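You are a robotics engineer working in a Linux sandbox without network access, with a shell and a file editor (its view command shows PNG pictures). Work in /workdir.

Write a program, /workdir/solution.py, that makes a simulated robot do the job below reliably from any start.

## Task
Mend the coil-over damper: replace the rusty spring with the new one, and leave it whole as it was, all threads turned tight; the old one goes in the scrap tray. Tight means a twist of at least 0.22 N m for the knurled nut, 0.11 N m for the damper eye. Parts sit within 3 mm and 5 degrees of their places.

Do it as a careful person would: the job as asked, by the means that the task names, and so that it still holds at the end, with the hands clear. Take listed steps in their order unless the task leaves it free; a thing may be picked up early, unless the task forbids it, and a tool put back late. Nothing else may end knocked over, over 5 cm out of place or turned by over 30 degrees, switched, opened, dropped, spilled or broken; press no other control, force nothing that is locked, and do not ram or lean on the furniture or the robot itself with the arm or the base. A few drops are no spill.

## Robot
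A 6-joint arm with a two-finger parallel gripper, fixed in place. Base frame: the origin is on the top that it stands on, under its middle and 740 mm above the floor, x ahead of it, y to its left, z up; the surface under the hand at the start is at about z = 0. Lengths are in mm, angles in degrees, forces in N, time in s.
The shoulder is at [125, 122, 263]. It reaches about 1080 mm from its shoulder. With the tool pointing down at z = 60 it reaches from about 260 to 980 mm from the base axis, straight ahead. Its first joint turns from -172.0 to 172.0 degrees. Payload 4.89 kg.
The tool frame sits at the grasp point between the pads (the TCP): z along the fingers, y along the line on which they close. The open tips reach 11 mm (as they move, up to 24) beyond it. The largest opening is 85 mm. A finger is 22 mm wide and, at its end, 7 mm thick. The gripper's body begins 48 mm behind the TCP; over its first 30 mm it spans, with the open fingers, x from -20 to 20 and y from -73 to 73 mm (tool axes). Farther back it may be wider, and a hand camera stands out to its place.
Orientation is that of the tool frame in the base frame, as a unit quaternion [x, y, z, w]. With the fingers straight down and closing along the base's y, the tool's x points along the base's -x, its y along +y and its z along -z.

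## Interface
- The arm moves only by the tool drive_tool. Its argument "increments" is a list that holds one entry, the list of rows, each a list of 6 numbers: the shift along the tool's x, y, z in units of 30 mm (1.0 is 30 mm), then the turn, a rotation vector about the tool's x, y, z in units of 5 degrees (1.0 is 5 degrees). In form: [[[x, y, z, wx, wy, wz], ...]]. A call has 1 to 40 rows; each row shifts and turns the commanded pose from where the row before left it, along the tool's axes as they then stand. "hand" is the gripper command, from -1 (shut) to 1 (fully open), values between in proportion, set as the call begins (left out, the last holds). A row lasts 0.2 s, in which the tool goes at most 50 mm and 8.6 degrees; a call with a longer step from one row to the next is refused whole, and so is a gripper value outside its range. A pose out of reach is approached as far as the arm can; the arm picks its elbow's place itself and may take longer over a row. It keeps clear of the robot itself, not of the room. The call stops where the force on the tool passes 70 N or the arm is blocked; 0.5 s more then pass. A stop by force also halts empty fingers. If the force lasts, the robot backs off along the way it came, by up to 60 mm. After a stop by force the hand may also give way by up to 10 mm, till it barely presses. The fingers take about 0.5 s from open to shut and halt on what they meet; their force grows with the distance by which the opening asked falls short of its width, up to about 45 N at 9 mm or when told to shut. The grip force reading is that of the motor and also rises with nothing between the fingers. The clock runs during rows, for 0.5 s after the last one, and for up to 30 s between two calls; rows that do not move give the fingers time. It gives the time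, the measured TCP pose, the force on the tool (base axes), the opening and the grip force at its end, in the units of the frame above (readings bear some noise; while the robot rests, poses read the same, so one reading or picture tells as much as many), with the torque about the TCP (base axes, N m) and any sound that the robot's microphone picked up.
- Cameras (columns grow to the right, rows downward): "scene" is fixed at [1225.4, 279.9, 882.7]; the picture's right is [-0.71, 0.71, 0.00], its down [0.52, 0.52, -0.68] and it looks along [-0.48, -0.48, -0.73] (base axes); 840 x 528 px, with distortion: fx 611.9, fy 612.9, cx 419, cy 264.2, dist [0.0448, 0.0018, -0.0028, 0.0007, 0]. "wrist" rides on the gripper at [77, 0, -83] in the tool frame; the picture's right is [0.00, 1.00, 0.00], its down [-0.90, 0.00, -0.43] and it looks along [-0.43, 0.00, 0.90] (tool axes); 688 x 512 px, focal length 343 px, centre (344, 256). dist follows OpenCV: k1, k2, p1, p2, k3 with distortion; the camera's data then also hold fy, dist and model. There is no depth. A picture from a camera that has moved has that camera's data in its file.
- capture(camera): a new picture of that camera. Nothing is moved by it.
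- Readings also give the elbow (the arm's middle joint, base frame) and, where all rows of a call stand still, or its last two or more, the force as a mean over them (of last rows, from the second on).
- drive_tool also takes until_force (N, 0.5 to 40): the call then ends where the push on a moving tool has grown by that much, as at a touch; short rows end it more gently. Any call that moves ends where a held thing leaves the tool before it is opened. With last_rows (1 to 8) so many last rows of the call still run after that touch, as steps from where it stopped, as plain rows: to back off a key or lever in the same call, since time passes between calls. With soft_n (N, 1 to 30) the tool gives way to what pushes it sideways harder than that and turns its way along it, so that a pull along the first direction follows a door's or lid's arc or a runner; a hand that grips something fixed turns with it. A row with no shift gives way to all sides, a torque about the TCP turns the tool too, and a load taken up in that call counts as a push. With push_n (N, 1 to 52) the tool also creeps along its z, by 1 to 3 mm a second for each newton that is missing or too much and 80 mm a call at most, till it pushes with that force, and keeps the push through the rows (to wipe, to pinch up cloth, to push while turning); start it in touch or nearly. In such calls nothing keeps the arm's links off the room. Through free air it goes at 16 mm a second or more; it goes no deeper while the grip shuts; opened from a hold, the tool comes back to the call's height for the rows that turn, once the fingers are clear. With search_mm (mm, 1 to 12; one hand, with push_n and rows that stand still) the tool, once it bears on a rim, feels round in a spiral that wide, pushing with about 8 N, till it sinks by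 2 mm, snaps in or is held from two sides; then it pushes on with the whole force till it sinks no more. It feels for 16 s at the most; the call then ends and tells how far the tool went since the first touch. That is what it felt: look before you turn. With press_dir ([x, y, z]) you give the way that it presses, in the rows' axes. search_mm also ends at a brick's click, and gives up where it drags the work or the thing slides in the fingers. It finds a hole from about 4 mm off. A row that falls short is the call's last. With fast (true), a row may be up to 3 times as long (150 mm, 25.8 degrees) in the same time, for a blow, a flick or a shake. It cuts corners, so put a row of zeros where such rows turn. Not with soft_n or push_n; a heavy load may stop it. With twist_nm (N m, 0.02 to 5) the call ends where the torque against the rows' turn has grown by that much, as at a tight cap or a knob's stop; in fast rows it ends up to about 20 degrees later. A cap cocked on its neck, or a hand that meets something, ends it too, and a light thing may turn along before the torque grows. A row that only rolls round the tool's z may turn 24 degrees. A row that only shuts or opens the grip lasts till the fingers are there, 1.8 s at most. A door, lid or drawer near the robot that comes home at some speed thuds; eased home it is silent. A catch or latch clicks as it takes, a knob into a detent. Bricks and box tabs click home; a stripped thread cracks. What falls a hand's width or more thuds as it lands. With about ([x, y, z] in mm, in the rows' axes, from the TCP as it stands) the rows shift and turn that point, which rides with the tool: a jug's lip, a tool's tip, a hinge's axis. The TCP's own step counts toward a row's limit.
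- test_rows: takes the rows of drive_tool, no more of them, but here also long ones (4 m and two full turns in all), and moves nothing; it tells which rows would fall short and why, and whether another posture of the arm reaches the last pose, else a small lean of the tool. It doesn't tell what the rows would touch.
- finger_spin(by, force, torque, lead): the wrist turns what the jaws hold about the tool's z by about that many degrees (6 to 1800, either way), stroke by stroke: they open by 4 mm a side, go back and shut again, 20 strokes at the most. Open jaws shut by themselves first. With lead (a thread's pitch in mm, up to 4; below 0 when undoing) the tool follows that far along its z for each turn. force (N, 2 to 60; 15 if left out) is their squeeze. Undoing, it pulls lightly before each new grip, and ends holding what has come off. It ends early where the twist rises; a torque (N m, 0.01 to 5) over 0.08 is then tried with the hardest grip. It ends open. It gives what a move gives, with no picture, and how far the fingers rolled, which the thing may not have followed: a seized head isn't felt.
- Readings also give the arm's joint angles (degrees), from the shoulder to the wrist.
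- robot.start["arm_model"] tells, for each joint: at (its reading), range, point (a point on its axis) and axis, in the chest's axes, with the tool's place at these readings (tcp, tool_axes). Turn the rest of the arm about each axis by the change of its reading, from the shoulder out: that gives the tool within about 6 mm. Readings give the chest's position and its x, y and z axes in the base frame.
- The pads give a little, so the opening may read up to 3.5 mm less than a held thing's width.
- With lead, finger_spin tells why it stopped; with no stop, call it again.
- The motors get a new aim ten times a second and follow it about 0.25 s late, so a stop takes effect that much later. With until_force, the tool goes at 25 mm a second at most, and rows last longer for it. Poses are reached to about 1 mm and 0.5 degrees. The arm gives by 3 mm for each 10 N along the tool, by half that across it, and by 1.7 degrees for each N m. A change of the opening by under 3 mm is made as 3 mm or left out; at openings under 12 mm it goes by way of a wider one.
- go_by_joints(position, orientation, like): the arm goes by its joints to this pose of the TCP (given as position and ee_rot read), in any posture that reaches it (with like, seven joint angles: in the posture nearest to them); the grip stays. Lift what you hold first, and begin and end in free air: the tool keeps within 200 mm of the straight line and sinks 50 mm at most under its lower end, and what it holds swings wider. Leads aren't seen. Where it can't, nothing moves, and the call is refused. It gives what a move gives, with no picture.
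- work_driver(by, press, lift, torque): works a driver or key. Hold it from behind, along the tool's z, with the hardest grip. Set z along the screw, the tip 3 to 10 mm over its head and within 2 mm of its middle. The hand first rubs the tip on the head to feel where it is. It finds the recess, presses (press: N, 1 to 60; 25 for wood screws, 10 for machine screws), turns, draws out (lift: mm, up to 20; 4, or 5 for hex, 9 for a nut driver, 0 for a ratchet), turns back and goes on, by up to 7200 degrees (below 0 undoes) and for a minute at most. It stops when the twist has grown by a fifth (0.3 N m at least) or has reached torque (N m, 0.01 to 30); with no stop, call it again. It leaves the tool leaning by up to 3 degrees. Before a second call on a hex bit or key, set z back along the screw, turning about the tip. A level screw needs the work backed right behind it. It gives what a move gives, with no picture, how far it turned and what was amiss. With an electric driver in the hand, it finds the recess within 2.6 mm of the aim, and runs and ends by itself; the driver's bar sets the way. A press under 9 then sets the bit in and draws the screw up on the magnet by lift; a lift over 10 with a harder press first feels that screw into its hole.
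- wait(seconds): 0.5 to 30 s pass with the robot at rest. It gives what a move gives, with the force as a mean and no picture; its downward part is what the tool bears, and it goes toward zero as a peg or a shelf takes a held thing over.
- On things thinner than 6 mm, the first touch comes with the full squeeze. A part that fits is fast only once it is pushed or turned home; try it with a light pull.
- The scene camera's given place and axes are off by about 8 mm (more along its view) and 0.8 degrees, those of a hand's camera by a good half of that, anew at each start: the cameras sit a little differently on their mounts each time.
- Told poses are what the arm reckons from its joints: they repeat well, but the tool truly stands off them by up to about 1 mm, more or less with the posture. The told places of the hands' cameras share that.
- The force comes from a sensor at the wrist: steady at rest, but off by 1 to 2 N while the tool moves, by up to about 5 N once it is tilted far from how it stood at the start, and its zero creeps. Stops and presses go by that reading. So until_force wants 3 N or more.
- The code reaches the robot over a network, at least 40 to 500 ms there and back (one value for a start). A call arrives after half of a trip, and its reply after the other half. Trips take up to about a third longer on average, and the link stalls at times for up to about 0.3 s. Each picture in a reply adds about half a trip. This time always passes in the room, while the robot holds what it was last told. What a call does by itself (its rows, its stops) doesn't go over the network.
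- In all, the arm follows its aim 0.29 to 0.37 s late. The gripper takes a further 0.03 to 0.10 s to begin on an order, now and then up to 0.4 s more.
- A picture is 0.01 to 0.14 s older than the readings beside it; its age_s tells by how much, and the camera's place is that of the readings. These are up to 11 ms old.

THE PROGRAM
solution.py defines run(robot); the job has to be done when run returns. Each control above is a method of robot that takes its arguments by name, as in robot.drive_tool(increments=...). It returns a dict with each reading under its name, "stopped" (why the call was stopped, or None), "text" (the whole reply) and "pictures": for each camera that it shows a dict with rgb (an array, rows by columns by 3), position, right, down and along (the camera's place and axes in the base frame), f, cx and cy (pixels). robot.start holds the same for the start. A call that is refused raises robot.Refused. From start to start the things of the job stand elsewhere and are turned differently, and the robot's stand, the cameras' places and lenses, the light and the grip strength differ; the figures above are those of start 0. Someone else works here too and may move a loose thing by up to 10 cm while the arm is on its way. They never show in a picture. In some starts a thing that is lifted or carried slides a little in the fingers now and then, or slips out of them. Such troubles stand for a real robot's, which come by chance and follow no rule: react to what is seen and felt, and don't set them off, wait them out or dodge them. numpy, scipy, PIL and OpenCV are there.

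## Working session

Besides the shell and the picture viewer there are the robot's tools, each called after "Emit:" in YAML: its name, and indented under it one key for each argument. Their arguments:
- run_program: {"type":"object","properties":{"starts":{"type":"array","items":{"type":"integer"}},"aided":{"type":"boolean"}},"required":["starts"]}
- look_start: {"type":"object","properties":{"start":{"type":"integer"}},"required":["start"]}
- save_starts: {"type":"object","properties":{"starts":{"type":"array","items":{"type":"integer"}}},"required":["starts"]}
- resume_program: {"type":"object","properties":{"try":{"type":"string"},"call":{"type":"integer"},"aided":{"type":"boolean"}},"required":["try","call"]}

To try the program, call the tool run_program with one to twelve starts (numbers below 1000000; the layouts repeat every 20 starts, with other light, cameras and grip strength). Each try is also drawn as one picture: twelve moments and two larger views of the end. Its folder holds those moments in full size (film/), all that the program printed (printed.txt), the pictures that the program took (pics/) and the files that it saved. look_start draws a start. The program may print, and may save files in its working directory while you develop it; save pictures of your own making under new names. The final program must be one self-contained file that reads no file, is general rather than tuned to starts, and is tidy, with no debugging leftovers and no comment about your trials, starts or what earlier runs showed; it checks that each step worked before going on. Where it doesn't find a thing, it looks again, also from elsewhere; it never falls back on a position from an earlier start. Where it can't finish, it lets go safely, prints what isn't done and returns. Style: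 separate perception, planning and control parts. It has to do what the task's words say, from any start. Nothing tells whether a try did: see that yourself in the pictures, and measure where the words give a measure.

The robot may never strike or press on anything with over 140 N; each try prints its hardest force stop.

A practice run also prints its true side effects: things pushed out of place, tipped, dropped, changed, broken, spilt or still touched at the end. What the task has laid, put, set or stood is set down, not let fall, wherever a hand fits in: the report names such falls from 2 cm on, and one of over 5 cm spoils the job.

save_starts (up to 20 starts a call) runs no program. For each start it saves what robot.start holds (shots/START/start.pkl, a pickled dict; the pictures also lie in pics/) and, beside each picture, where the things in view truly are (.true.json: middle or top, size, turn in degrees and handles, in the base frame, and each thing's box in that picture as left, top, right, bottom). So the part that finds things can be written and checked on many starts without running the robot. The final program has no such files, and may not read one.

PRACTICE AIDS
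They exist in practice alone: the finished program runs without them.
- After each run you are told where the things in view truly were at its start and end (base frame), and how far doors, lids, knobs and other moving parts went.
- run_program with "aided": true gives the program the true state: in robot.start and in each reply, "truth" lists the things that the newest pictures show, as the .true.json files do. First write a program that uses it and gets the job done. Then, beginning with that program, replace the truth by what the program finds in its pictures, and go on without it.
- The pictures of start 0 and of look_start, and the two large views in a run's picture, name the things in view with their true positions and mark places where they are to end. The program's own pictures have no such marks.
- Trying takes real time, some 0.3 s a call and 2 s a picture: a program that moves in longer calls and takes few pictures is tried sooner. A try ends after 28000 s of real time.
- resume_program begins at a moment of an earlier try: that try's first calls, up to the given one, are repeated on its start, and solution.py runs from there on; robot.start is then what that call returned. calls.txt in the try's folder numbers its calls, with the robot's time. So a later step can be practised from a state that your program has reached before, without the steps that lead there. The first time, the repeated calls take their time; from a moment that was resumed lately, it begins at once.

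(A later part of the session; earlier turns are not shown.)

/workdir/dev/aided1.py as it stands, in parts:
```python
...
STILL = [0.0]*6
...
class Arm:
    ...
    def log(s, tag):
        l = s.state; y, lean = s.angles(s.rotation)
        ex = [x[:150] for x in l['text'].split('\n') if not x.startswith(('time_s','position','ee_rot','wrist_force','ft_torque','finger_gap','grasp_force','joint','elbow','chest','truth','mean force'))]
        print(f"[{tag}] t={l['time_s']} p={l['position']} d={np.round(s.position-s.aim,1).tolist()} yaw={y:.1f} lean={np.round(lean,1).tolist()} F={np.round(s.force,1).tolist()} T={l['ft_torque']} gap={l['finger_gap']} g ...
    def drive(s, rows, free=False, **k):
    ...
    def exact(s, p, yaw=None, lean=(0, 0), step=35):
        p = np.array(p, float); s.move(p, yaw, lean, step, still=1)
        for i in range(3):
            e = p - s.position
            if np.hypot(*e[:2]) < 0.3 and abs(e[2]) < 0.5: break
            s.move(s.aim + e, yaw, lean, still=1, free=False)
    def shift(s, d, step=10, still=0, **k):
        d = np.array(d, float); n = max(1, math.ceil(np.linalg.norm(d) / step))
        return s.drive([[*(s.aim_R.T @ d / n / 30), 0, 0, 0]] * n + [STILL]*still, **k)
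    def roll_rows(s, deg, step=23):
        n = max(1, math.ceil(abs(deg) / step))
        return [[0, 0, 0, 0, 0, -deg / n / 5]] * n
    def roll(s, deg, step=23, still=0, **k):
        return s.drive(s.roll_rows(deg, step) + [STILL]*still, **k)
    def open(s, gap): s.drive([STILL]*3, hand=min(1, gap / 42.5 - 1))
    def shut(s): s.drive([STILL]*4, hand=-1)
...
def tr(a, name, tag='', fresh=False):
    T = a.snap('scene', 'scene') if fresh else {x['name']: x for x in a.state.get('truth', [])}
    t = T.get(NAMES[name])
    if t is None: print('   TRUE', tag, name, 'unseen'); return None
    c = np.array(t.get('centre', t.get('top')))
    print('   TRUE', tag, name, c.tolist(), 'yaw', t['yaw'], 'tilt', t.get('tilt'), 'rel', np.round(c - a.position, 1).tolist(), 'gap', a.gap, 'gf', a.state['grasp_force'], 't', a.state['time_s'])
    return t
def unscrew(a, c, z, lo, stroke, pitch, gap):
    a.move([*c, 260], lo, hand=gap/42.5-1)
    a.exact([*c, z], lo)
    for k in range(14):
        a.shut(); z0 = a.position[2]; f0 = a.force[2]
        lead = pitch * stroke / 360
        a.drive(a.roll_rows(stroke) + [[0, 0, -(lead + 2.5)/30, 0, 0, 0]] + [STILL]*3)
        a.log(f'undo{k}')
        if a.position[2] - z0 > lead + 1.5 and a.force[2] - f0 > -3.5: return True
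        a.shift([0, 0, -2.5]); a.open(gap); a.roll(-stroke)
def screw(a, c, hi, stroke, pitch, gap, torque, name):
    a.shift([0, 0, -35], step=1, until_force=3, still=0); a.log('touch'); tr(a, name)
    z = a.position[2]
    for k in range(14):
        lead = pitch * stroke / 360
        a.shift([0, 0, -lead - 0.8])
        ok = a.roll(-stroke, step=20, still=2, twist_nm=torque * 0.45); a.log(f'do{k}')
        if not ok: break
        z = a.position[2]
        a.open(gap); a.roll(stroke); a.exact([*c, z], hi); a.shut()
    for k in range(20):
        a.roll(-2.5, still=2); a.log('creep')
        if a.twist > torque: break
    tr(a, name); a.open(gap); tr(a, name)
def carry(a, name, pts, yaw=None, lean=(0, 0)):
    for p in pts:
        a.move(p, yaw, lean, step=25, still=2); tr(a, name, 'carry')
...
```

Emit:
run_program:
  starts: [0]
  aided: true

```text
start 0: the program ran to its end; ended at 643 s after 389 calls; force stops 0; side effects: none; picture: runs/008_start0/film.png
truly, at the start (base frame, mm): new spring middle [620.0, -234.0, 45.0], turned -122.0 degrees; spring retainer middle [810.0, -155.0, 154.0], turned 180.0 degrees; knurled nut middle [810.0, -155.0, 167.0], turned -180.0 degrees; damper eye middle [810.0, -155.0, 194.0], turned 180.0 degrees; rusty spring middle [810.0, -155.0, 107.0], turned 180.0 degrees; scrap tray top [1030.0, -155.0, 4.0], turned 180.0 degrees
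truly, at the end (base frame, mm): new spring middle [810.0, -156.0, 107.0], turned -121.0 degrees; spring retainer middle [810.0, -155.0, 154.0], turned -176.0 degrees; knurled nut middle [810.0, -155.0, 167.0], turned 50.0 degrees; damper eye middle [810.0, -155.0, 194.0], turned 0.0 degrees; rusty spring middle [1031.0, -155.0, 49.0], turned -179.0 degrees; scrap tray top [1030.0, -155.0, 4.0], turned -180.0 degrees; leaflet middle [929.0, -379.0, 133.0], turned -168.0 degrees; scrap tray middle [1030.0, -155.0, 20.0], turned -180.0 degrees; bearing spacer middle [1010.0, 70.0, 8.0], turned -170.0 degrees
1] gap=16.1 gf=45.2 ["stopped in row 16: the force on the tool changed by as much as was asked; the commanded pose now lies on the row's line, as far along as the tool got"]
   TRUE  eye [810.0, -155.0, 199.0] yaw 0.0 tilt 0 rel [-0.5, -0.1, -20.5] gap 16.1 gf 45.2 t 525.8
[do0] t=530.4 p=[809.9, -154.9, 218.9] d=[-0.6, 0.0, 0.8] yaw=-179.8 lean=[0.2, 0.1] F=[-0.6, 0.5, 0.6] T=[-0.01, -0.07, 0.0] gap=16.1 gf=44.7 []
[do1] t=544.5 p=[809.9, -154.8, 218.5] d=[-0.5, -0.2, 0.9] yaw=-180.5 lean=[0.1, -0.0] F=[-1.8, -0.3, 3.2] T=[0.02, -0.09, 0.03] gap=16.1 gf=45.0 []
[do2] t=555.4 p=[810.3, -154.9, 218.0] d=[0.4, 0.1, 1.0] yaw=-180.3 lean=[0.0, -0.0] F=[-0.4, 0.3, 2.6] T=[-0.05, -0.02, 0.02] gap=16.1 gf=45.4 []
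[do3] t=570.4 p=[810.5, -154.8, 218.0] d=[0.4, 0.5, 1.5] yaw=-180.0 lean=[0.1, -0.2] F=[1.6, 2.2, 2.0] T=[0.07, -0.04, 0.02] gap=16.1 gf=44.7 []
[do4] t=584.9 p=[810.1, -154.9, 217.9] d=[-0.1, 0.4, 1.5] yaw=-180.2 lean=[-0.1, 0.1] F=[-1.0, 0.7, 2.7] T=[0.05, -0.07, 0.03] gap=16.1 gf=44.5 []
[do5] t=599.6 p=[810.5, -154.8, 217.5] d=[0.8, -0.1, 1.1] yaw=-179.9 lean=[0.1, 0.1] F=[4.2, -1.0, 0.8] T=[0.03, -0.14, 0.03] gap=16.1 gf=45.0 []
[do6] t=614.4 p=[809.6, -154.7, 216.8] d=[-1.1, -0.0, 0.7] yaw=-180.2 lean=[-0.1, 0.0] F=[-3.4, -1.2, 2.7] T=[0.02, -0.08, 0.02] gap=16.1 gf=45.0 []
[do7] t=628.5 p=[810.0, -154.9, 216.5] d=[0.0, 0.0, 0.0] yaw=-169.3 lean=[-0.1, 0.1] F=[-1.0, -0.8, 2.3] T=[-0.01, -0.07, -0.16] gap=16.1 gf=44.9 ['stopped in row 11: the torque grew by the amount asked; the commanded pose is now the measured one']
[creep] t=629.8 p=[810.1, -154.9, 216.4] d=[0.1, 0.0, -0.1] yaw=-171.2 lean=[-0.1, 0.1] F=[-0.7, -0.4, 0.8] T=[0.02, -0.09, 0.15] gap=16.1 gf=44.8 []
[creep] t=631.1 p=[810.1, -154.9, 216.4] d=[0.1, 0.0, -0.1] yaw=-173.8 lean=[-0.1, 0.1] F=[-0.6, 0.4, 0.5] T=[-0.08, -0.1, 0.18] gap=16.1 gf=44.2 []
[creep] t=632.4 p=[810.1, -154.9, 216.4] d=[0.1, 0.0, -0.1] yaw=-176.1 lean=[-0.1, 0.1] F=[-0.7, -0.2, 0.7] T=[0.03, -0.07, 0.18] gap=16.1 gf=44.7 []
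[creep] t=633.7 p=[810.1, -154.9, 216.4] d=[0.1, 0.0, -0.1] yaw=-178.7 lean=[-0.1, 0.1] F=[-0.4, -0.3, 0.6] T=[0.03, -0.05, 0.18] gap=16.1 gf=45.2 []
[creep] t=635.0 p=[810.1, -154.9, 216.4] d=[0.1, 0.0, -0.1] yaw=-180.8 lean=[-0.1, 0.1] F=[-0.8, 0.2, 0.9] T=[-0.03, -0.08, 0.44] gap=16.1 gf=44.6 []
   TRUE  eye [810.0, -155.0, 194.0] yaw 0.0 tilt 0 rel [-0.1, -0.1, -22.4] gap 16.1 gf 44.6 t 635.0
   TRUE  eye [810.0, -155.0, 194.0] yaw 0.0 tilt 0 rel [-0.2, -0.1, -22.3] gap 42.5 gf 0.1 t 636.5
```

```bash
cd /workdir; cat runs/008*/printed.txt | cut -c1-190 | head -c 14000
```

```text
[undo0] t=30.4 p=[810.1, -155.0, 215.9] d=[0.1, 0.0, -2.2] yaw=-0.1 lean=[-0.1, 0.1] F=[1.2, 0.1, -4.4] T=[-0.07, 0.04, 0.0] gap=16.1 gf=45.2 []
[undo1] t=40.1 p=[810.0, -155.0, 216.4] d=[-0.0, 0.0, -2.3] yaw=0.1 lean=[0.0, 0.0] F=[0.2, -0.0, -5.4] T=[-0.02, -0.08, 0.02] gap=16.1 gf=44.8 []
[undo2] t=49.6 p=[810.1, -154.9, 216.7] d=[0.1, 0.1, -2.7] yaw=0.1 lean=[0.0, -0.1] F=[1.0, -0.5, -7.1] T=[0.07, -0.01, 0.0] gap=16.1 gf=44.4 []
[undo3] t=59.1 p=[810.0, -154.8, 217.3] d=[-0.0, 0.2, -2.7] yaw=0.0 lean=[-0.1, 0.0] F=[0.5, -0.0, -7.2] T=[-0.08, -0.06, 0.02] gap=16.1 gf=45.4 []
[undo4] t=68.6 p=[810.2, -154.8, 217.8] d=[0.2, 0.2, -2.8] yaw=-0.1 lean=[0.0, 0.0] F=[0.7, 0.0, -8.0] T=[-0.04, -0.07, 0.01] gap=16.1 gf=44.7 []
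[undo5] t=78.1 p=[810.0, -154.6, 218.9] d=[-0.0, 0.4, -2.3] yaw=0.1 lean=[0.1, 0.0] F=[0.5, -0.6, -5.1] T=[0.06, -0.04, 0.01] gap=16.1 gf=44.5 []
[undo6] t=87.5 p=[810.2, -154.8, 219.4] d=[0.2, 0.2, -2.5] yaw=0.1 lean=[-0.1, 0.2] F=[0.6, -0.7, -4.9] T=[-0.01, -0.13, 0.01] gap=16.1 gf=44.6 []
[undo7] t=97.2 p=[810.2, -154.8, 219.8] d=[0.2, 0.2, -2.7] yaw=-0.2 lean=[-0.1, 0.0] F=[0.6, -0.2, -4.2] T=[-0.03, -0.04, 0.01] gap=16.1 gf=44.9 []
[undo8] t=106.9 p=[810.2, -154.7, 222.5] d=[0.2, 0.3, -0.6] yaw=-0.3 lean=[-0.1, -0.1] F=[0.0, -0.2, -1.4] T=[0.04, 0.0, 0.0] gap=16.1 gf=44.7 []
   TRUE free eye [810.0, -155.0, 202.0] yaw 0.0 tilt 0 rel [-0.2, -0.3, -20.5] gap 16.1 gf 44.7 t 106.9
[lift] t=108.8 p=[810.4, -155.0, 242.5] d=[0.4, -0.0, -0.1] yaw=-0.3 lean=[-0.1, -0.1] F=[-1.2, 0.8, -1.4] T=[-0.08, -0.19, -0.01] gap=16.1 gf=45.4 []
   TRUE lifted eye [810.0, -155.0, 222.0] yaw 0.0 tilt 0 rel [-0.4, 0.0, -20.5] gap 16.1 gf 45.4 t 108.8
   TRUE carry eye [690.0, -45.0, 222.0] yaw -11.0 tilt 0 rel [0.0, -0.1, -20.2] gap 16.1 gf 44.3 t 111.4
   TRUE carry eye [691.0, -45.0, 29.0] yaw -11.0 tilt 0 rel [0.6, 0.1, -20.1] gap 16.1 gf 45.0 t 114.0
[set] t=116.8 p=[690.7, -44.9, 41.7] d=[0.0, 0.0, 0.0] yaw=-10.9 lean=[0.1, 0.1] F=[-0.6, 0.4, 0.0] T=[-0.02, -0.08, 0.01] gap=16.1 gf=44.8 ["stopped in row 11: the force on the tool changed
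   TRUE  eye [691.0, -45.0, 21.0] yaw -11.0 tilt 0 rel [0.3, -0.1, -20.7] gap 16.1 gf 44.8 t 116.8
   TRUE parked eye [691.0, -45.0, 21.0] yaw -11.0 tilt 0 rel [1.0, -0.4, -109.0] gap 42.5 gf 0.1 t 119.9
[undo0] t=134.9 p=[810.1, -154.9, 188.1] d=[0.2, 0.3, -2.1] yaw=128.4 lean=[0.1, -0.2] F=[0.5, -0.2, -4.6] T=[0.0, -0.07, 0.0] gap=32.9 gf=42.8 []
[undo1] t=146.8 p=[810.0, -155.2, 189.2] d=[0.1, 0.0, -2.2] yaw=128.3 lean=[-0.1, 0.2] F=[0.3, -0.4, -4.6] T=[0.04, -0.09, -0.01] gap=32.9 gf=43.8 []
[undo2] t=158.7 p=[809.8, -154.8, 190.8] d=[-0.1, 0.4, -1.9] yaw=128.3 lean=[0.0, -0.0] F=[0.4, -0.2, -4.8] T=[0.0, -0.06, 0.01] gap=32.9 gf=44.4 []
[undo3] t=170.8 p=[810.2, -155.0, 191.8] d=[0.3, 0.2, -2.1] yaw=128.0 lean=[-0.1, -0.1] F=[0.6, 0.3, -4.4] T=[-0.09, -0.05, 0.01] gap=32.9 gf=44.1 []
[undo4] t=182.7 p=[810.2, -154.9, 193.1] d=[0.3, 0.3, -2.1] yaw=128.3 lean=[0.0, 0.1] F=[0.5, -0.6, -7.0] T=[0.06, -0.11, 0.01] gap=32.9 gf=44.3 []
[undo5] t=194.5 p=[810.2, -155.1, 194.1] d=[0.3, 0.1, -2.3] yaw=128.3 lean=[0.2, 0.2] F=[0.8, 0.3, -7.5] T=[-0.08, -0.07, 0.0] gap=32.9 gf=44.7 []
[undo6] t=206.4 p=[810.0, -154.8, 195.7] d=[0.1, 0.4, -2.0] yaw=128.0 lean=[0.2, 0.1] F=[0.9, -0.2, -6.9] T=[0.0, -0.06, 0.01] gap=32.9 gf=44.0 []
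[undo7] t=218.3 p=[810.2, -154.7, 199.3] d=[0.3, 0.5, 0.4] yaw=128.0 lean=[-0.2, 0.1] F=[-0.6, -0.5, -0.6] T=[0.11, -0.09, -0.01] gap=32.9 gf=44.2 []
   TRUE free nut [810.0, -155.0, 179.0] yaw 54.0 tilt 0 rel [-0.2, -0.3, -20.3] gap 32.9 gf 44.2 t 218.3
[lift] t=220.6 p=[810.2, -154.9, 226.0] d=[0.3, 0.3, 0.6] yaw=128.0 lean=[-0.2, 0.1] F=[-0.4, 0.8, -0.5] T=[-0.09, -0.04, 0.01] gap=32.9 gf=45.0 []
   TRUE lifted nut [810.0, -155.0, 206.0] yaw 54.0 tilt 0 rel [-0.2, -0.1, -20.0] gap 32.9 gf 45.0 t 220.6
   TRUE carry nut [770.0, 15.0, 206.0] yaw -85.0 tilt 0 rel [-0.2, -0.2, -19.9] gap 32.9 gf 44.2 t 225.3
   TRUE carry nut [770.0, 15.0, 13.0] yaw -85.0 tilt 0 rel [-0.3, 0.1, -20.5] gap 32.9 gf 44.5 t 228.1
[set] t=231.2 p=[770.2, 14.6, 24.9] d=[0.0, 0.0, 0.0] yaw=-10.6 lean=[0.1, -0.1] F=[-0.1, 0.7, 0.1] T=[-0.08, -0.05, 0.01] gap=32.9 gf=44.4 ["stopped in row 12: the force on the tool changed
   TRUE  nut [770.0, 15.0, 5.0] yaw -85.0 tilt 0 rel [-0.2, 0.4, -19.9] gap 32.9 gf 44.4 t 231.2
   TRUE parked nut [770.0, 15.0, 5.0] yaw -85.0 tilt 0 rel [-0.2, 0.1, -125.2] gap 54.7 gf 0.0 t 234.4
[grip] t=242.2 p=[809.9, -155.0, 172.4] d=[-0.6, 0.2, 0.1] yaw=-11.1 lean=[0.2, -0.3] F=[-0.8, -0.1, 0.6] T=[0.03, -0.14, 0.0] gap=52.8 gf=44.9 []
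   TRUE free ret [810.0, -155.0, 154.0] yaw -179.0 tilt 0 rel [0.1, 0.0, -18.4] gap 52.8 gf 44.9 t 242.2
[lift] t=245.4 p=[809.8, -155.2, 226.4] d=[-0.7, -0.0, 0.1] yaw=-11.1 lean=[0.2, -0.1] F=[-0.8, 0.6, -1.1] T=[-0.05, -0.15, -0.01] gap=52.8 gf=45.0 []
   TRUE lifted ret [810.0, -155.0, 208.0] yaw -179.0 tilt 0 rel [0.2, 0.2, -18.4] gap 52.8 gf 45.0 t 245.4
   TRUE carry ret [679.0, 45.0, 207.0] yaw -179.0 tilt 0 rel [-0.4, -0.3, -18.5] gap 52.8 gf 44.8 t 248.6
   TRUE carry ret [680.0, 44.0, 15.0] yaw -179.0 tilt 0 rel [0.5, -0.5, -18.6] gap 52.8 gf 45.1 t 251.3
[set] t=254.1 p=[679.9, 44.4, 26.5] d=[0.0, 0.0, 0.0] yaw=-11.0 lean=[0.0, 0.0] F=[-0.3, 0.0, 0.7] T=[-0.01, -0.1, 0.01] gap=52.8 gf=45.1 ["stopped in row 11: the force on the tool changed b
   TRUE  ret [680.0, 44.0, 8.0] yaw -179.0 tilt 0 rel [0.1, -0.4, -18.5] gap 52.8 gf 45.1 t 254.1
   TRUE parked ret [680.0, 44.0, 8.0] yaw -179.0 tilt 0 rel [0.3, -1.7, -122.1] gap 74.9 gf 0.1 t 257.1
   TRUE  tray [1030.0, -155.0, 4.0] yaw 180.0 tilt None rel [350.1, -200.4, -256.8] gap 74.9 gf 0.1 t 258.7
[grip] t=268.9 p=[810.1, -155.7, 140.9] d=[0.2, 0.2, 1.1] yaw=-8.8 lean=[29.9, -4.4] F=[-1.0, -1.0, 1.9] T=[0.18, -0.1, 0.11] gap=49.7 gf=44.5 []
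   TRUE  old [810.0, -156.0, 107.0] yaw -180.0 tilt 0 rel [-0.1, -0.3, -33.9] gap 49.7 gf 44.5 t 268.9
   TRUE carry old [810.0, -155.0, 242.0] yaw -180.0 tilt 0 rel [0.4, 0.3, -33.8] gap 49.7 gf 44.5 t 271.2
   TRUE carry old [900.0, -155.0, 236.0] yaw -180.0 tilt 0 rel [0.2, -0.8, -34.0] gap 49.7 gf 44.7 t 273.2
   TRUE carry old [1030.0, -155.0, 117.0] yaw -180.0 tilt 0 rel [0.5, -0.4, -33.6] gap 49.7 gf 44.6 t 275.9
   TRUE  tray [1030.0, -155.0, 20.0] yaw 180.0 tilt 0 rel [0.5, -0.4, -130.6] gap 49.7 gf 44.6 t 275.9
[set] t=280.8 p=[1030.5, -154.9, 82.9] d=[0.0, 0.0, 0.0] yaw=-8.7 lean=[29.9, -4.6] F=[-0.8, -0.5, -1.0] T=[0.09, 0.03, 0.05] gap=49.7 gf=44.2 ["stopped in row 14: the force on the tool chan
   TRUE  old [1031.0, -155.0, 49.0] yaw -180.0 tilt 0 rel [0.5, -0.1, -33.9] gap 49.7 gf 44.2 t 280.8
   TRUE left old [1031.0, -155.0, 49.0] yaw -179.0 tilt 0 rel [50.4, -7.0, -131.2] gap 80.9 gf 0.1 t 283.8
   TRUE  new [620.0, -234.0, 45.0] yaw -122.0 tilt 0 rel [-241.7, -104.4, -255.5] gap 80.9 gf 0.0 t 285.5
   TRUE hover new [620.0, -234.0, 45.0] yaw -122.0 tilt 0 rel [-0.4, 0.2, -105.2] gap 80.9 gf 0.1 t 290.8
   TRUE down new [620.0, -234.0, 45.0] yaw -122.0 tilt 0 rel [0.2, -0.1, -40.5] gap 80.9 gf 0.0 t 295.5
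[grip] t=297.4 p=[620.1, -234.0, 86.4] d=[0.1, 0.1, 0.5] yaw=-11.0 lean=[-0.0, -0.1] F=[-0.9, 0.0, -0.1] T=[0.01, -0.18, -0.01] gap=49.7 gf=44.7 []
   TRUE gripped new [620.0, -234.0, 45.0] yaw -122.0 tilt 0 rel [-0.1, 0.0, -41.4] gap 49.7 gf 44.7 t 297.4
   TRUE carry new [620.0, -234.0, 75.0] yaw -122.0 tilt 0 rel [-0.1, 0.0, -41.1] gap 49.7 gf 44.7 t 299.0
   TRUE carry new [620.0, -234.0, 245.0] yaw -122.0 tilt 0 rel [0.2, 0.0, -41.5] gap 49.7 gf 44.2 t 301.6
   TRUE carry new [810.0, -155.0, 244.0] yaw -122.0 tilt 0 rel [-0.8, 0.2, -41.7] gap 49.7 gf 44.4 t 304.5
   TRUE over rod new [810.0, -155.0, 236.0] yaw -122.0 tilt 0 rel [-0.6, 0.0, -41.4] gap 49.7 gf 44.5 t 309.0
[seat] t=316.7 p=[810.8, -155.5, 148.6] d=[0.0, 0.0, 0.0] yaw=-11.0 lean=[-0.0, -0.1] F=[-0.4, 1.1, -2.0] T=[-0.14, -0.06, 0.0] gap=49.7 gf=44.4 ["stopped in row 35: the force on the tool ch
   TRUE  new [810.0, -156.0, 107.0] yaw -122.0 tilt 0 rel [-0.8, -0.5, -41.6] gap 49.7 gf 44.4 t 316.7
   TRUE  new [810.0, -156.0, 107.0] yaw -121.0 tilt 0 rel [0.0, -1.2, -41.6] gap 75.6 gf 0.0 t 318.2
   TRUE  ret [680.0, 44.0, 8.0] yaw -179.0 tilt 0 rel [-128.7, 198.9, -252.5] gap 75.6 gf 0.1 t 319.9
   TRUE hover ret [680.0, 44.0, 8.0] yaw -179.0 tilt 0 rel [0.4, 0.1, -92.2] gap 80.9 gf 0.1 t 325.0
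   TRUE down ret [680.0, 44.0, 8.0] yaw -179.0 tilt 0 rel [-0.8, 0.0, -18.3] gap 80.9 gf 0.0 t 329.8
[grip] t=331.5 p=[680.8, 44.0, 26.5] d=[-0.3, 0.1, 0.6] yaw=-10.6 lean=[0.0, 0.0] F=[-0.5, 0.9, 0.2] T=[-0.1, -0.05, -0.01] gap=52.8 gf=44.4 []
   TRUE gripped ret [680.0, 44.0, 8.0] yaw -179.0 tilt 0 rel [-0.8, 0.0, -18.5] gap 52.8 gf 44.4 t 331.5
   TRUE carry ret [678.0, 44.0, 39.0] yaw -179.0 tilt 0 rel [-1.3, -0.1, -18.1] gap 52.8 gf 44.8 t 333.1
   TRUE carry ret [678.0, 44.0, 208.0] yaw -179.0 tilt 0 rel [-1.1, 0.3, -18.8] gap 52.8 gf 44.7 t 335.7
   TRUE carry ret [808.0, -155.0, 208.0] yaw -179.0 tilt 0 rel [-1.7, 0.0, -18.3] gap 52.8 gf 44.1 t 338.8
   TRUE over rod ret [809.0, -156.0, 200.0] yaw -179.0 tilt 0 rel [-0.9, -0.1, -19.0] gap 52.8 gf 44.7 t 343.2
[seat] t=346.4 p=[810.5, -154.9, 178.8] d=[0.0, 0.0, 0.0] yaw=-10.6 lean=[0.3, -0.0] F=[0.8, 0.3, -0.8] T=[-0.05, 0.0, -0.01] gap=52.8 gf=43.9 ["stopped in row 13: the force on the tool chan
   TRUE  ret [809.0, -155.0, 160.0] yaw -178.0 tilt 1 rel [-1.5, -0.1, -18.8] gap 52.8 gf 43.9 t 346.4
   TRUE  ret [810.0, -155.0, 154.0] yaw -176.0 tilt 0 rel [0.2, 0.6, -24.8] gap 75.6 gf 0.1 t 347.9
   TRUE  nut [770.0, 15.0, 5.0] yaw -85.0 tilt 0 rel [-39.8, 170.4, -255.3] gap 75.6 gf 0.0 t 349.4
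   TRUE hover nut [770.0, 15.0, 5.0] yaw -85.0 tilt 0 rel [0.4, 0.1, -95.0] gap 59.5 gf 0.0 t 354.0
   TRUE down nut [770.0, 15.0, 5.0] yaw -85.0 tilt 0 rel [0.1, -0.7, -19.7] gap 59.5 gf 0.0 t 358.9
[grip] t=360.8 p=[770.1, 15.8, 25.1] d=[-0.3, 0.6, 0.2] yaw=-10.7 lean=[0.0, 0.0] F=[-0.5, 0.3, 0.5] T=[-0.02, -0.06, -0.01] gap=32.9 gf=44.6 []
   TRUE gripped nut [770.0, 16.0, 5.0] yaw -85.0 tilt 0 rel [-0.1, 0.2, -20.1] gap 32.9 gf 44.6 t 360.8
   TRUE carry nut [770.0, 15.0, 35.0] yaw -85.0 tilt 0 rel [0.5, -0.4, -20.0] gap 32.9 gf 44.4 t 362.4
   TRUE carry nut [770.0, 15.0, 206.0] yaw -85.0 tilt 0 rel [0.4, -0.1, -19.5] gap 32.9 gf 44.7 t 365.0
   TRUE carry nut [809.0, -156.0, 205.0] yaw 54.0 tilt 0 rel [-0.5, -0.3, -19.8] gap 32.9 gf 44.4 t 369.6
   TRUE over rod nut [810.0, -155.0, 196.0] yaw 54.0 tilt 0 rel [-0.2, 0.0, -20.3] gap 32.9 gf 44.7 t 374.0
[touch] t=379.2 p=[810.5, -155.2, 195.9] d=[0.0, 0.0, 0.0] yaw=128.3 lean=[-0.0, 0.3] F=[0.1, 0.6, 0.2] T=[-0.11, 0.04, -0.01] gap=32.9 gf=45.0 ["stopped in row 23: the force on the tool cha
   TRUE  nut [810.0, -155.0, 176.0] yaw 54.0 tilt 0 rel [-0.5, 0.2, -19.9] gap 32.9 gf 45.0 t 379.2
[do0] t=384.2 p=[810.5, -154.8, 194.8] d=[0.0, 0.4, 1.0] yaw=-172.0 lean=[0.1, 0.0] F=[2.0, 2.5, 2.6] T=[-0.11, -0.02, 0.03] gap=32.9 gf=44.8 []
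[do1] t=400.7 p=[810.8, -154.7, 194.2] d=[0.3, 0.4, 1.3] yaw=-171.9 lean=[0.2, -0.1] F=[1.5, 2.3, 1.7] T=[-0.11, -0.15, 0.03] gap=32.9 gf=44.1 []
[do2] t=416.8 p=[810.3, -154.9, 193.4] d=[-0.4, -0.2, 1.0] yaw=-172.1 lean=[0.0, 0.0] F=[-0.7, 0.0, 2.6] T=[0.0, -0.1, 0.03] gap=32.9 gf=44.4 []
[do3] t=432.8 p=[810.0, -154.7, 192.9] d=[-0.0, 0.4, 1.1] yaw=-172.1 lean=[0.0, -0.1] F=[-0.6, 0.5, 3.2] T=[0.0, -0.04, 0.03] gap=32.9 gf=44.2 []
[do4] t=448.9 p=[810.0, -155.0, 192.4] d=[0.0, -0.1, 1.6] yaw=-171.7 lean=[0.0, 0.0] F=[-1.0, 0.4, 2.4] T=[-0.04, -0.06, 0.02] gap=32.9 gf=44.9 []
[do5] t=465.0 p=[810.9, -154.8, 191.6] d=[1.0, 1.1, 1.0] yaw=-171.7 lean=[0.5, -0.1] F=[4.4, 3.4, 0.5] T=[-0.02, -0.03, 0.03] gap=32.9 gf=44.6 []
[do6] t=478.2 p=[809.9, -154.7, 190.7] d=[-0.1, 0.3, 1.2] yaw=-172.0 lean=[-0.1, -0.0] F=[-0.4, 0.3, 3.0] T=[0.0, 0.08, 0.04] gap=32.9 gf=44.6 []
[do7] t=491.6 p=[809.7, -155.7, 190.0] d=[0.0, 0.0, 0.0] yaw=66.4 lean=[0.0, 0.0] F=[0.9, -0.7, -0.4] T=[0.02, -0.02, -0.66] gap=33.1 gf=41.6 ['stopped in row 5: the torque grew by the amoun
[creep] t=492.9 p=[809.8, -155.7, 190.1] d=[0.1, 0.0, 0.1] yaw=66.1 lean=[-0.2, 0.0] F=[-0.7, 0.6, 0.4] T=[-0.08, -0.32, 0.21] gap=32.9 gf=40.5 []
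[creep] t=494.2 p=[809.8, -155.7, 190.1] d=[0.1, 0.0, 0.1] yaw=64.2 lean=[-0.1, 0.1] F=[-0.4, 0.3, -0.0] T=[0.06, 0.16, 0.36] gap=32.9 gf=40.1 []
[creep] t=495.5 p=[809.8, -155.6, 190.0] d=[0.1, 0.1, 0.0] yaw=61.8 lean=[-0.1, 0.1] F=[-0.1, 0.0, 0.2] T=[0.09, 0.13, 0.62] gap=33.1 gf=41.0 []
   TRUE  nut [810.0, -155.0, 167.0] yaw 50.0 tilt 0 rel [0.2, 0.6, -23.0] gap 33.1 gf 41.0 t 495.5
   TRUE  nut [810.0, -155.0, 167.0] yaw 50.0 tilt 0 rel [0.2, 0.6, -23.0] gap 48.0 gf 0.1 t 497.0
   TRUE  eye [691.0, -45.0, 21.0] yaw -11.0 tilt 0 rel [-119.3, 110.0, -239.4] gap 48.0 gf 0.1 t 498.5
   TRUE hover eye [691.0, -45.0, 21.0] yaw -11.0 tilt 0 rel [0.9, 1.2, -78.9] gap 44.9 gf 0.0 t 504.0
   TRUE down eye [691.0, -45.0, 21.0] yaw -11.0 tilt 0 rel [-0.1, 0.3, -20.4] gap 44.9 gf 0.0 t 508.7
[grip] t=510.6 p=[691.0, -45.2, 41.5] d=[-0.6, -1.0, 0.3] yaw=-10.4 lean=[0.2, -0.1] F=[-1.0, 0.4, 0.9] T=[0.01, -0.1, 0.0] gap=16.1 gf=44.8 []
   TRUE gripped eye [691.0, -45.0, 21.0] yaw -11.0 tilt 0 rel [0.0, 0.2, -20.5] gap 16.1 gf 44.8 t 510.6
   TRUE carry eye [690.0, -46.0, 52.0] yaw -11.0 tilt 0 rel [-0.5, -0.3, -20.0] gap 16.1 gf 45.1 t 512.3
   TRUE carry eye [690.0, -46.0, 222.0] yaw -11.0 tilt 0 rel [-0.1, -0.1, -19.6] gap 16.1 gf 44.7 t 514.9
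   TRUE carry eye [809.0, -156.0, 222.0] yaw 0.0 tilt 1 rel [-0.6, -0.5, -19.6] gap 16.1 gf 45.1 t 517.4
   TRUE over rod eye [810.0, -155.0, 213.0] yaw 0.0 tilt 1 rel [-0.3, -0.8, -20.3] gap 16.1 gf 44.6 t 522.0
[touch] t=525.8 p=[810.5, -154.9, 219.5] d=[0.0, 0.0, 0.0] yaw=0.1 lean=[-0.2, -0.2] F=[0.0, -0.7, -2.3] T=[0.06, -0.07, -0.01] gap=16.1 gf=45.2 ["stopped in row 16: the force on the tool ch
   TRUE  eye [810.0, -155.0, 199.0] yaw 0.0 tilt 0 rel [-0.5, -0.1, -20.5] gap 16.1 gf 45.2 t 525.8
[do0] t=530.4 p=[809.9, -154.9, 218.9] d=[-0.6, 0.0, 0.8] yaw=-179.8 lean=[0.2, 0.1] F=[-0.6, 0.5, 0.6] T=[-0.01, -0.07, 0.0] ga
```

```bash
cd /workdir; python3 - <<'EOF'
s=open('dev/aided1.py').read()
old=s[s.index("        for i in range(3):\n            e = p - s.position"):s.index("    def shift(s")]
s=s.replace(old,'')
old=s[s.index("def screw("):s.index("def carry(")]
new='''def screw(a, c, hi, stroke, pitch, gap, torque, name):
    a.shift([0, 0, -35], step=2, until_force=3, still=0); a.log('touch'); tr(a, name)
    z = a.position[2]; total = dict(eye=1440, nut=2160)[name]; done = 0
    for k in range(14):
        lead = pitch * stroke / 360
        fast = np.clip(total - 50 - done, 0, stroke)
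        rows = [[0, 0, (lead + 0.6)/30, 0, 0, 0]] + (a.roll_rows(-fast, 23) if fast else []) + (a.roll_rows(fast - stroke, 5) if fast < stroke else [])
        ok = a.drive(rows[:39] + [STILL], twist_nm=torque * 0.6); a.log(f'do{k}'); done += stroke
        if not ok: break
        z -= lead
        a.open(gap); a.drive(a.roll_rows(hi - a.yaw) + [[0, 0, -0.6/30, 0, 0, 0]]); a.shut()
    for k in range(20):
        a.roll(-2, still=1); a.log('creep')
        if a.twist > torque: break
    tr(a, name); a.open(gap); tr(a, name)
'''
s=s.replace(old,new)
s=s.replace("        a.shift([0, 0, -2.5]); a.open(gap); a.roll(-stroke)","        a.drive([[0, 0, 2.5/30, 0, 0, 0]] + [STILL]*2, hand=gap/42.5-1); a.roll(-stroke)")
open('dev/aided1.py','w').write(s)
EOF
cp dev/aided1.py solution.py
```

```text
(no output)
```

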